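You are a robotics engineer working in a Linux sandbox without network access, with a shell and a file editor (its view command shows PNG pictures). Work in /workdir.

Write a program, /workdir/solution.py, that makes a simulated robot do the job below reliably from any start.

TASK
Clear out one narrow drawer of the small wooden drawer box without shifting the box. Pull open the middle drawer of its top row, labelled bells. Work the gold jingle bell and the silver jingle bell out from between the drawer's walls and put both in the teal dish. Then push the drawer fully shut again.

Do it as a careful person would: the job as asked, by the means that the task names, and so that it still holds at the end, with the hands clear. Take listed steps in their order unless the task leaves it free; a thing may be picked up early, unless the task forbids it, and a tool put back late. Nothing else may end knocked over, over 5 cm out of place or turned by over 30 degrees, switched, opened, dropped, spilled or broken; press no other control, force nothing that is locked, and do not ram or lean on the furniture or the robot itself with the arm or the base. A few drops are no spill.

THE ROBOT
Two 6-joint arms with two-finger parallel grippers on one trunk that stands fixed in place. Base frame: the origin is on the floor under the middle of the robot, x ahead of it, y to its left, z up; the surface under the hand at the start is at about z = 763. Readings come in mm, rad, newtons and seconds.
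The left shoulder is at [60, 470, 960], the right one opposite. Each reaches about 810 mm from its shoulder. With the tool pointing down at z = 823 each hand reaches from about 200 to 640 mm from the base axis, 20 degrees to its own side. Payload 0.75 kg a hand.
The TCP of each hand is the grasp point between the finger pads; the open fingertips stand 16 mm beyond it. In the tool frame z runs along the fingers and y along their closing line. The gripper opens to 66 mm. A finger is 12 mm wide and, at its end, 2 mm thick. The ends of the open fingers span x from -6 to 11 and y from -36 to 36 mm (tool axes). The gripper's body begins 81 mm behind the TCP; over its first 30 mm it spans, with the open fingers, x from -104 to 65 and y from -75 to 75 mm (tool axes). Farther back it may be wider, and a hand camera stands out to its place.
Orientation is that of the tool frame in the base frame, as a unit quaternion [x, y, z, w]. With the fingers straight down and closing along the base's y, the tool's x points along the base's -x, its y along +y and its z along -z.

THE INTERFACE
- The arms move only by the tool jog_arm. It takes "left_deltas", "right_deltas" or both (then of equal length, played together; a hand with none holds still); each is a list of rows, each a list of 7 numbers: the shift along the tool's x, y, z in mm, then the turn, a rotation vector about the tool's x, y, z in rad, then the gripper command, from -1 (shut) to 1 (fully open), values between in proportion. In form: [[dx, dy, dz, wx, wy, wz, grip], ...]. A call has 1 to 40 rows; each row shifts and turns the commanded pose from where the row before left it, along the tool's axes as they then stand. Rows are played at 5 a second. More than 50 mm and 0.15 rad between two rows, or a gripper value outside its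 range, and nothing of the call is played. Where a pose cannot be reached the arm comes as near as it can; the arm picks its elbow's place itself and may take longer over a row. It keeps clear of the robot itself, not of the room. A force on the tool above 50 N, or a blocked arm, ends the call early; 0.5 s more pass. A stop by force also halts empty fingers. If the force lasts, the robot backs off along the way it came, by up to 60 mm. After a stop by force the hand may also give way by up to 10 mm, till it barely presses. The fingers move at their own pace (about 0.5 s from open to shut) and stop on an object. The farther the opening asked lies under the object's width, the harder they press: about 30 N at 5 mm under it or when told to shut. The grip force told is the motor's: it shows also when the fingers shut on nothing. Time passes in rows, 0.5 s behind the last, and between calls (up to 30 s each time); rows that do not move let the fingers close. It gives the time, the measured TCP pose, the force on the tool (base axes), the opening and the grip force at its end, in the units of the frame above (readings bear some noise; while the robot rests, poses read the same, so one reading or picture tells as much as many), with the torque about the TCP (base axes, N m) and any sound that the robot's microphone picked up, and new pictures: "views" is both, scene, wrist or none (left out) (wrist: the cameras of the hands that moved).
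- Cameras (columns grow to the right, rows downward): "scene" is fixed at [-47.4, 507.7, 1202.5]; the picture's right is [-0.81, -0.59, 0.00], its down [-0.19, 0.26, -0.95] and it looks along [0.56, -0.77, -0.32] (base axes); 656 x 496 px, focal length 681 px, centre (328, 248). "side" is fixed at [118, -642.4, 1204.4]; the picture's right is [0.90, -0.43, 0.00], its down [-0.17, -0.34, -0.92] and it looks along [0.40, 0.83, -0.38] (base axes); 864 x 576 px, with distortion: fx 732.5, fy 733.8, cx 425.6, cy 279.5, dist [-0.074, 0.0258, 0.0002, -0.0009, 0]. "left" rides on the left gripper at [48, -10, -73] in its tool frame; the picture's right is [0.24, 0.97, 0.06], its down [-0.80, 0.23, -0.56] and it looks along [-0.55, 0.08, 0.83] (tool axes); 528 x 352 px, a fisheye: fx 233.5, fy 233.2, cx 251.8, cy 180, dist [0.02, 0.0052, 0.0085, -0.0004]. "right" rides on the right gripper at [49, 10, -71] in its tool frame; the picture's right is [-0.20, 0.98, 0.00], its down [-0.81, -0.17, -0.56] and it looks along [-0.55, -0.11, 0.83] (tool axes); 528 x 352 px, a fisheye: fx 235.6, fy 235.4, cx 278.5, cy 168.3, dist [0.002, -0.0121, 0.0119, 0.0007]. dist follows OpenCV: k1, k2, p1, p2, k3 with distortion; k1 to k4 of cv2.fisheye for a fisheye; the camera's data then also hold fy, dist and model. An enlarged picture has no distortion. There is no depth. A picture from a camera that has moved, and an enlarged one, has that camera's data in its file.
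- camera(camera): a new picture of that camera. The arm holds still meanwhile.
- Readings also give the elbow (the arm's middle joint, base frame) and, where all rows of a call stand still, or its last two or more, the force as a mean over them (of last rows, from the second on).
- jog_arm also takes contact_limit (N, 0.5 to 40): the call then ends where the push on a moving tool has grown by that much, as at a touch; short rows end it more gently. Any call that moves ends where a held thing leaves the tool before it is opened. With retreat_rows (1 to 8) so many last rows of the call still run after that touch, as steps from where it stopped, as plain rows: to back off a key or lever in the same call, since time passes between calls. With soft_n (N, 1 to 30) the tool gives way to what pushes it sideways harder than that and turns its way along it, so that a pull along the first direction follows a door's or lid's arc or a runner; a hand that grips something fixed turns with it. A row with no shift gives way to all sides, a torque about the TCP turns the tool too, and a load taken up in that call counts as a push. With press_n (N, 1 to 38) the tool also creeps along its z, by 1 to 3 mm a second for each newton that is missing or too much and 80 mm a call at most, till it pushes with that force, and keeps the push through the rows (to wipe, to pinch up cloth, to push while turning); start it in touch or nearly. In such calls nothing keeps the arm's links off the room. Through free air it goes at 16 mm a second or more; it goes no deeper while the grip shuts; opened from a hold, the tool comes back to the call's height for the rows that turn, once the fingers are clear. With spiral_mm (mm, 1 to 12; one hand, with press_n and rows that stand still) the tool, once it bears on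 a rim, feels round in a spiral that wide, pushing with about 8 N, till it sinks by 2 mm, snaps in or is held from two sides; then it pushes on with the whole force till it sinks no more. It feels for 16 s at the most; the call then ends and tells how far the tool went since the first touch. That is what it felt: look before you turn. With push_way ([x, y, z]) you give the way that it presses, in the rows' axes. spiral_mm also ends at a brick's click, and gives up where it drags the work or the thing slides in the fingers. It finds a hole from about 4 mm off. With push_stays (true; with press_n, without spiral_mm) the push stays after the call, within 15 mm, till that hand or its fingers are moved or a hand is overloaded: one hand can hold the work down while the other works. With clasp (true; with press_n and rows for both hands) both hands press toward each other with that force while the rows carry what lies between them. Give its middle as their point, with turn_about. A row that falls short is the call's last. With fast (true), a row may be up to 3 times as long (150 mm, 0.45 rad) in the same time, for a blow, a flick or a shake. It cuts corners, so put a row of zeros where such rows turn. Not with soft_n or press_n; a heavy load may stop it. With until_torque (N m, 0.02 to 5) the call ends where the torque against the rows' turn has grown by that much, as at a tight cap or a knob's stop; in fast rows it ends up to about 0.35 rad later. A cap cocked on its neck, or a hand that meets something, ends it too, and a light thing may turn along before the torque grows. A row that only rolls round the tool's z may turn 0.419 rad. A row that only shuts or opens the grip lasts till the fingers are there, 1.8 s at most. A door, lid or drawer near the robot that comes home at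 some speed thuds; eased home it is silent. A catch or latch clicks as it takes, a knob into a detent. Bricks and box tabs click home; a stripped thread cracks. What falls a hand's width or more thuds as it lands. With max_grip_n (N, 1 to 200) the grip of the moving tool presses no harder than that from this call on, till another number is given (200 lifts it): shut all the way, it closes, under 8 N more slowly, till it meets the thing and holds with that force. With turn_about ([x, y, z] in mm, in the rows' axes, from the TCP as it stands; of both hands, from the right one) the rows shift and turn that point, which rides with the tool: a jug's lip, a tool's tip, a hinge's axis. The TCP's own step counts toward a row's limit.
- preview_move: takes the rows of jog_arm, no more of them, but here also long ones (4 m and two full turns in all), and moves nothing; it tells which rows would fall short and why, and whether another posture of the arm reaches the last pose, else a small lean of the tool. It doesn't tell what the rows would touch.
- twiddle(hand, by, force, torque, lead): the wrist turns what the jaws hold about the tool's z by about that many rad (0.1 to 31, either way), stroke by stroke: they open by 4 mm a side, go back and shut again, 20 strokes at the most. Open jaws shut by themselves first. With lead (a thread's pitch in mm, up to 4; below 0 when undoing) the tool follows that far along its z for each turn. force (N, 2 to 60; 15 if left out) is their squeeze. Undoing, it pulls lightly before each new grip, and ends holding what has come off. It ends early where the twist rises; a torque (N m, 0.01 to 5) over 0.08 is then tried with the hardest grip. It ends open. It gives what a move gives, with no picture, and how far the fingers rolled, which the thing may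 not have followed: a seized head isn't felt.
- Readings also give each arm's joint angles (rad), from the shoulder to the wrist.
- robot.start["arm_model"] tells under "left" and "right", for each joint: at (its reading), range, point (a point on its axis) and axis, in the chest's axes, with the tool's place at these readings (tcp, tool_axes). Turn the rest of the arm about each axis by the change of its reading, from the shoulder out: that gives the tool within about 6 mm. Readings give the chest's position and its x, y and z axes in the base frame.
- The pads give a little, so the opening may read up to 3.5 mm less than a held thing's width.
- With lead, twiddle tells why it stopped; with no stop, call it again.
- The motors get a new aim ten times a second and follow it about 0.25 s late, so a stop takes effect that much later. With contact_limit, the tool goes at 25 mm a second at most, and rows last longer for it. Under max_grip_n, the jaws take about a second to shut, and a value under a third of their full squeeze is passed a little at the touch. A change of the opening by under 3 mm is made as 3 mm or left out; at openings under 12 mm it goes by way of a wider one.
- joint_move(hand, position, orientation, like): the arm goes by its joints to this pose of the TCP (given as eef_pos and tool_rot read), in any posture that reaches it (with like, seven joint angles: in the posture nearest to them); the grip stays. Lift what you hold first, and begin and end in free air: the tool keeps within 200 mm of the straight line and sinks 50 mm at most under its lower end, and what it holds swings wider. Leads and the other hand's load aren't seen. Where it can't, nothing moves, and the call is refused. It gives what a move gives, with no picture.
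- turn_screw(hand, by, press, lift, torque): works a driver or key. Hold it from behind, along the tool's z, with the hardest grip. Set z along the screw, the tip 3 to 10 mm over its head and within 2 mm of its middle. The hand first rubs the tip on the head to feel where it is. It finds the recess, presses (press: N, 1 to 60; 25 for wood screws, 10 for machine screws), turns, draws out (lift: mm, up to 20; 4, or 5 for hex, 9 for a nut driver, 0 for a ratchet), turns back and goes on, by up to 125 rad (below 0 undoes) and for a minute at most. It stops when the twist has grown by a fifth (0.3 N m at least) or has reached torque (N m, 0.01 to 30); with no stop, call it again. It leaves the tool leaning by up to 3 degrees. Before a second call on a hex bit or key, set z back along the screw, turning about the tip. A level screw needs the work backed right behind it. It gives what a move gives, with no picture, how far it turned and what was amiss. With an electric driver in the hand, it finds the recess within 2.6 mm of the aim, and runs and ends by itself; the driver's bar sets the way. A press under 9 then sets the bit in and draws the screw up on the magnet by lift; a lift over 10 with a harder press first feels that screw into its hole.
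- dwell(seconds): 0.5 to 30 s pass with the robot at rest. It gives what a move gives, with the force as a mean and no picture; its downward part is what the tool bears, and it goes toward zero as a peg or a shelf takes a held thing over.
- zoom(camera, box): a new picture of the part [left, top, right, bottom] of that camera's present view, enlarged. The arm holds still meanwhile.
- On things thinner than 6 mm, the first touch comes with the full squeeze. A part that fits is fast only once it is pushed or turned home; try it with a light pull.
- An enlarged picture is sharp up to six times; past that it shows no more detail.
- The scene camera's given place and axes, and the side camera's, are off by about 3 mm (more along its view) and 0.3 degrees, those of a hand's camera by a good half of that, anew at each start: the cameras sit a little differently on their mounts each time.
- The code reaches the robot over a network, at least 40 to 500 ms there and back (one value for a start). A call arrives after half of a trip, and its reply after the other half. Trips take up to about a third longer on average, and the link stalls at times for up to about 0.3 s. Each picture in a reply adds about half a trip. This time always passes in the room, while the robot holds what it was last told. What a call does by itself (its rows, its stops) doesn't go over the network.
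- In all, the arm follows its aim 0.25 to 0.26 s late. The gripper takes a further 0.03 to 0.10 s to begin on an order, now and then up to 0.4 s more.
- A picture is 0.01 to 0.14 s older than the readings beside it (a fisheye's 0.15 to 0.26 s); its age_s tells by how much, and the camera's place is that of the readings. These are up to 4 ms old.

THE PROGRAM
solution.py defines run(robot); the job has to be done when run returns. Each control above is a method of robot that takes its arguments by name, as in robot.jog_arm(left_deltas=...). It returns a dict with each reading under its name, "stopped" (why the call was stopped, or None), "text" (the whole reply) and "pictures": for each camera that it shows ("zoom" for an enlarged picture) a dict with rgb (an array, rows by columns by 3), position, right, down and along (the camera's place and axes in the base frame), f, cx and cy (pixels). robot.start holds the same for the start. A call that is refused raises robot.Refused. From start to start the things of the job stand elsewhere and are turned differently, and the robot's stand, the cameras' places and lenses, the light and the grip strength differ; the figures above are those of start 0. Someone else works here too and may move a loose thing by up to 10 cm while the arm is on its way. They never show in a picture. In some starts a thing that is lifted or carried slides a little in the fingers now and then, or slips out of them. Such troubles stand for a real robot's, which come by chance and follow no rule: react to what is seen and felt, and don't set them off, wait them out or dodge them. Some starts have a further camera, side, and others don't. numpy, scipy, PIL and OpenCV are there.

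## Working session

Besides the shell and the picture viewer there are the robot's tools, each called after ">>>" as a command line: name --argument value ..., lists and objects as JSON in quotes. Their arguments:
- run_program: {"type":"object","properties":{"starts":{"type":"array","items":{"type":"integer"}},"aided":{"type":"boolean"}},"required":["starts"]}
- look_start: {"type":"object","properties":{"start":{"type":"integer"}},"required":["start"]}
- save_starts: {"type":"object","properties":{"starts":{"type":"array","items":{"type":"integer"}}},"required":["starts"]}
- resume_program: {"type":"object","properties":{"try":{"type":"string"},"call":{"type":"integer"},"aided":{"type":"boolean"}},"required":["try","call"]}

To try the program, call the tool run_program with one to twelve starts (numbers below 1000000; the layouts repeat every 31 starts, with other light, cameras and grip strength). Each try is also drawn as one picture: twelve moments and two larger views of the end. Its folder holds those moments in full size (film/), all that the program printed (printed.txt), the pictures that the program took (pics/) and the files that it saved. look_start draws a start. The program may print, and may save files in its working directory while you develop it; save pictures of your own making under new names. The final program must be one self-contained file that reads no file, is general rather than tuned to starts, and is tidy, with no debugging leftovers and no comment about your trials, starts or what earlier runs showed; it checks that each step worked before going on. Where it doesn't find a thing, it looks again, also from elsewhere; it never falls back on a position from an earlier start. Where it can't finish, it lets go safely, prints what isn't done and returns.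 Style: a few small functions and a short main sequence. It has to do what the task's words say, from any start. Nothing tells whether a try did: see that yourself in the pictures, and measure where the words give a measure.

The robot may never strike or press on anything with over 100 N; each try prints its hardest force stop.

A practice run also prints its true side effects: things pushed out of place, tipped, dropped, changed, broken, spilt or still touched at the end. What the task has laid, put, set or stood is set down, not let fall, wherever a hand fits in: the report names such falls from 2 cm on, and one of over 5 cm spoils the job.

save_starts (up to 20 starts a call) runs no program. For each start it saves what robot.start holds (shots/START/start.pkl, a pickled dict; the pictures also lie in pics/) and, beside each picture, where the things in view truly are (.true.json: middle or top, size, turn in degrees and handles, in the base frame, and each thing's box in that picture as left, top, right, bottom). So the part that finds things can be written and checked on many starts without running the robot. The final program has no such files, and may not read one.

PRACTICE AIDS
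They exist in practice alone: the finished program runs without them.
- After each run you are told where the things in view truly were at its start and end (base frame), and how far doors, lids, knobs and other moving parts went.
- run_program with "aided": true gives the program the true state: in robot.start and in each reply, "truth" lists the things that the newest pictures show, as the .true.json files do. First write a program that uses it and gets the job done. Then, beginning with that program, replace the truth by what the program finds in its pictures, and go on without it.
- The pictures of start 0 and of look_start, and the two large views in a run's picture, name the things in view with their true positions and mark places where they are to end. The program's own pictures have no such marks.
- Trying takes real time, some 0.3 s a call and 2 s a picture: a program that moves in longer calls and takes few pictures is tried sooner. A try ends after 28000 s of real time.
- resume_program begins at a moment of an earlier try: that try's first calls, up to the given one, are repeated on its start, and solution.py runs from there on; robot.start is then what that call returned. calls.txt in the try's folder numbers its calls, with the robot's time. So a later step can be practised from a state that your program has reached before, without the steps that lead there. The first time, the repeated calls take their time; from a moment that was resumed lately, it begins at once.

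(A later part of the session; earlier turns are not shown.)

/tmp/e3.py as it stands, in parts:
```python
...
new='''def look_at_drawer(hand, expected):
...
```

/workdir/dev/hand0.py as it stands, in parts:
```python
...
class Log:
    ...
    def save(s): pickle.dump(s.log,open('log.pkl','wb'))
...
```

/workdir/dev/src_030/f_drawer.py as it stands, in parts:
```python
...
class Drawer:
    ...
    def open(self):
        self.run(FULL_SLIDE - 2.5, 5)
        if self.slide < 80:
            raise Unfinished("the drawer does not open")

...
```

```bash
cd /workdir; ls runs/030_start5043; ls runs/030_start5043/pics | wc -l; head -c 1500 runs/030_start5043/calls.txt; echo; wc -c runs/030_*/printed.txt; ls; cat final.sh
```

```text
calls.txt
film
film.png
pics
printed.txt
solution.py
160
1 2.4 s jog_arm
2 4.8 s jog_arm
3 4.8 s camera
4 6.7 s jog_arm
5 6.8 s camera
6 10.9 s jog_arm
7 11.0 s camera
8 16.5 s jog_arm
9 16.6 s camera
10 18.7 s jog_arm
11 18.8 s camera
12 20.7 s jog_arm
13 20.8 s camera
14 22.8 s jog_arm
15 22.8 s camera
16 25.1 s jog_arm
17 25.2 s camera
18 30.1 s jog_arm
19 33.4 s jog_arm
20 33.5 s camera
21 36.0 s jog_arm
22 36.1 s camera
23 38.4 s jog_arm
24 38.4 s camera
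25 41.9 s jog_arm
26 42.0 s camera
27 44.3 s jog_arm
28 44.3 s camera
29 47.0 s jog_arm
30 47.1 s camera
31 52.6 s jog_arm
32 55.8 s jog_arm
33 55.9 s camera
34 59.0 s jog_arm
35 63.4 s jog_arm
36 65.5 s jog_arm
37 66.9 s jog_arm
38 68.5 s jog_arm
39 73.1 s jog_arm
40 74.7 s jog_arm
41 74.8 s camera
42 76.5 s jog_arm
43 77.5 s jog_arm
44 78.7 s jog_arm
45 80.5 s jog_arm
46 83.1 s jog_arm
47 84.9 s jog_arm
48 87.5 s jog_arm
49 90.0 s jog_arm
50 94.0 s jog_arm
51 95.0 s jog_arm
52 96.2 s jog_arm
53 97.7 s jog_arm
54 99.3 s jog_arm
55 100.9 s jog_arm
56 102.7 s jog_arm
57 104.0 s jog_arm
58 107.0 s jog_arm
59 110.2 s jog_arm
60 113.8 s jog_arm
61 113.9 s camera
62 117.6 s jog_arm
63 120.8 s jog_arm
64 120.9 s camera
65 125.4 s jog_arm
66 125.5 s camera
67 127.0 s jog_arm
68 127.0 s camera
69 128.7 s jog_arm
70 128.8 s camera
71 130.3 s jog_arm
72 130.4 s camera
73 133.6 s jog_arm
74 133.6 s camera
75 135.3 s jog_arm
76 135.4 s camera
77 139.7 s jog_arm
78 144.5 s jog_arm
79 144.6 s camera
80 146.3 s jog_arm
81 146.3 s camera
82 147.7 s jog_arm
83 147.7 s camera
84 147.9 s zoom
85
0 runs/030_start5018/printed.txt
0 runs/030_start5019/printed.txt
0 runs/030_start5021/printed.txt
0 runs/030_start5022/printed.txt
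0 runs/030_start5023/printed.txt
0 runs/030_start5027/printed.txt
0 runs/030_start5030/printed.txt
0 runs/030_start5033/printed.txt
0 runs/030_start5036/printed.txt
0 runs/030_start5039/printed.txt
0 runs/030_start5043/printed.txt
0 runs/030_start5048/printed.txt
0 total
an.sh
build.sh
cat.py
dev
dk.sh
dl.sh
e1.py
ed.py
final.sh
lg.sh
lib.py
mont.py
pics
runs
shots
solution.py
src
start0
summ.py
t1.py
t10.py
t11.py
t12.py
t13.py
t14.py
t15.py
t16.py
t17.py
t18.py
t19.py
t2.py
t20.py
t21.py
t22.py
t23.py
t24.py
t25.py
t26.py
t27.py
t28.py
t29.py
t3.py
t30.py
t31.py
t32.py
t33.py
t34.py
t35.py
t36.py
t37.py
t38.py
t4.py
t40.py
t41.py
t42.py
t43.py
t44.py
t45.py
t46.py
t47.py
t48.py
t5.py
t50.py
t51.py
t52.py
t53.py
t54.py
t55.py
t6.py
t7.py
t8.py
t9.py
v
#!/bin/bash
cd /workdir; cat src/*.py | grep -v '#DEV$' > solution.py; python -c "import ast;ast.parse(open('solution.py').read())"; wc -l solution.py
```

```bash
cd /workdir; for d in runs/030_*; do echo "$d zooms $(grep -c zoom $d/calls.txt) last: $(tail -1 $d/calls.txt)  other: $(grep -v -E 'jog_arm$|camera$|zoom$' $d/calls.txt | head -3)"; done; cmp solution.py runs/030_start5043/solution.py && echo same; ls runs/030_start5043/pics | grep png | tr '\n' ' '
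```

```text
runs/030_start5018 zooms 10 last: 194 404.7 s jog_arm  other: 
runs/030_start5019 zooms 10 last: 194 429.1 s jog_arm  other: 
runs/030_start5021 zooms 10 last: 181 372.6 s jog_arm  other: 
runs/030_start5022 zooms 10 last: 187 359.8 s jog_arm  other: 
runs/030_start5023 zooms 10 last: 181 342.1 s jog_arm  other: 
runs/030_start5027 zooms 10 last: 172 340.6 s jog_arm  other: 
runs/030_start5030 zooms 10 last: 170 338.7 s jog_arm  other: 
runs/030_start5033 zooms 10 last: 175 322.7 s jog_arm  other: 
runs/030_start5036 zooms 10 last: 195 385.2 s jog_arm  other: 
runs/030_start5039 zooms 10 last: 156 255.3 s jog_arm  other: 
runs/030_start5043 zooms 18 last: 240 450.4 s jog_arm  other: 
runs/030_start5048 zooms 10 last: 176 344.6 s jog_arm  other: 
same
000_left.png 000_right.png 000_scene.png 003_left.png 006_left.png 008_left.png 011_left.png 013_left.png 015_left.png 018_left.png 020_left.png 024_right.png 027_right.png 029_right.png 032_right.png 034_right.png 037_right.png 041_left.png 052_left.png 078_right.png 082_left.png 085_left.png 087_left.png 089_left.png 091_left.png 094_left.png 096_left.png 100_right.png 102_right.png 104_right.png 105_zoom.png 107_right.png 108_zoom.png 112_left.png 114_left.png 115_zoom.png 118_left.png 119_zoom.png 122_left.png 135_left.png 145_right.png 147_right.png 148_zoom.png 150_right.png 151_zoom.png 155_left.png 157_left.png 158_zoom.png 160_left.png 161_zoom.png 164_left.png 178_right.png 180_right.png 181_zoom.png 184_right.png 185_zoom.png 187_right.png 188_zoom.png 191_left.png 192_zoom.png 194_left.png 195_zoom.png 197_left.png 199_zoom.png 201_left.png 203_left.png 204_zoom.png 206_left.png 207_zoom.png 210_left.png 219_left.png 230_right.png 232_right.png 233_zoom.png 235_right.png 236_zoom.png 240_left.png 249_left.png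 273_right.png 276_left.png 
```

View /workdir/runs/030_start5043/film.png

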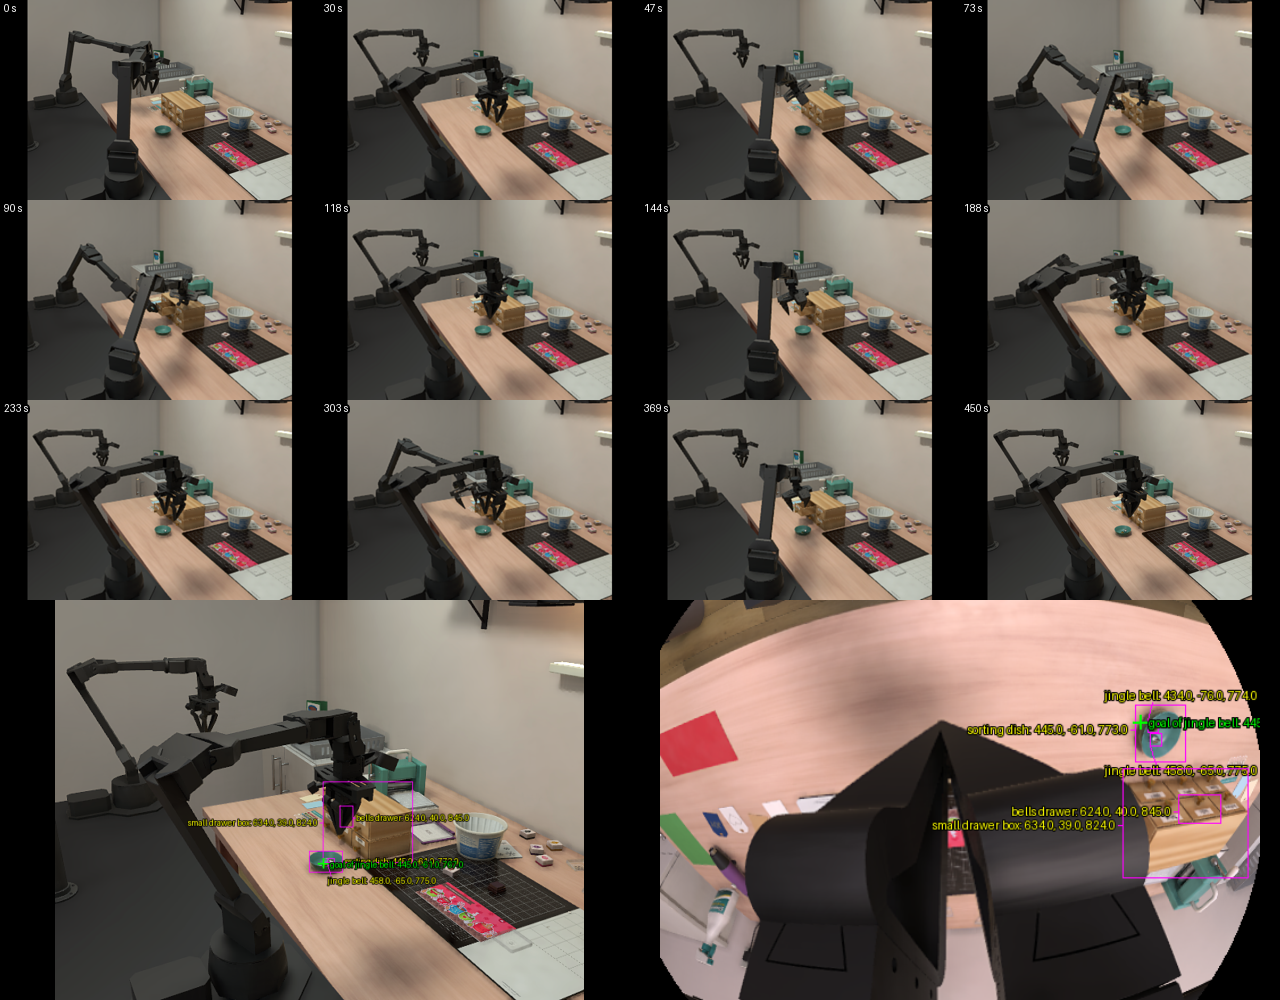

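```bash
cd /workdir; sed -n 128,165p runs/030_start5043/calls.txt | tr '\n' ';'; python - <<'E'
from PIL import Image, ImageDraw
names="115_zoom 158_zoom 161_zoom 164_left 181_zoom 204_zoom 207_zoom 210_left 233_zoom".split()
W,H=440,330
m=Image.new("RGB",(W*3,H*3))
for i,n in enumerate(names):
    im=Image.open(f"/workdir/runs/030_start5043/pics/{n}.png").convert("RGB"); im.thumbnail((W,H))
    ImageDraw.Draw(im).text((3,3),n,fill=(255,255,0))
    m.paste(im,(i%3*W,i//3*H))
m.save("/workdir/v/m5043.png")
E
```

```text
128 240.4 s jog_arm;129 240.5 s camera;130 240.6 s zoom;131 243.0 s jog_arm;132 243.1 s camera;133 243.2 s zoom;134 256.7 s jog_arm;135 256.7 s camera;136 258.8 s jog_arm;137 260.4 s jog_arm;138 261.4 s jog_arm;139 262.6 s jog_arm;140 263.7 s jog_arm;141 264.9 s jog_arm;142 266.7 s jog_arm;143 268.3 s jog_arm;144 269.9 s jog_arm;145 272.3 s jog_arm;146 280.2 s jog_arm;147 284.9 s jog_arm;148 284.9 s camera;149 286.2 s jog_arm;150 286.3 s camera;151 286.5 s zoom;152 288.0 s jog_arm;153 288.1 s camera;154 288.2 s zoom;155 289.8 s jog_arm;156 289.9 s camera;157 290.0 s zoom;158 294.7 s jog_arm;159 299.3 s jog_arm;160 299.4 s camera;161 299.6 s zoom;162 301.4 s jog_arm;163 301.4 s camera;164 301.6 s zoom;165 303.2 s jog_arm;
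```

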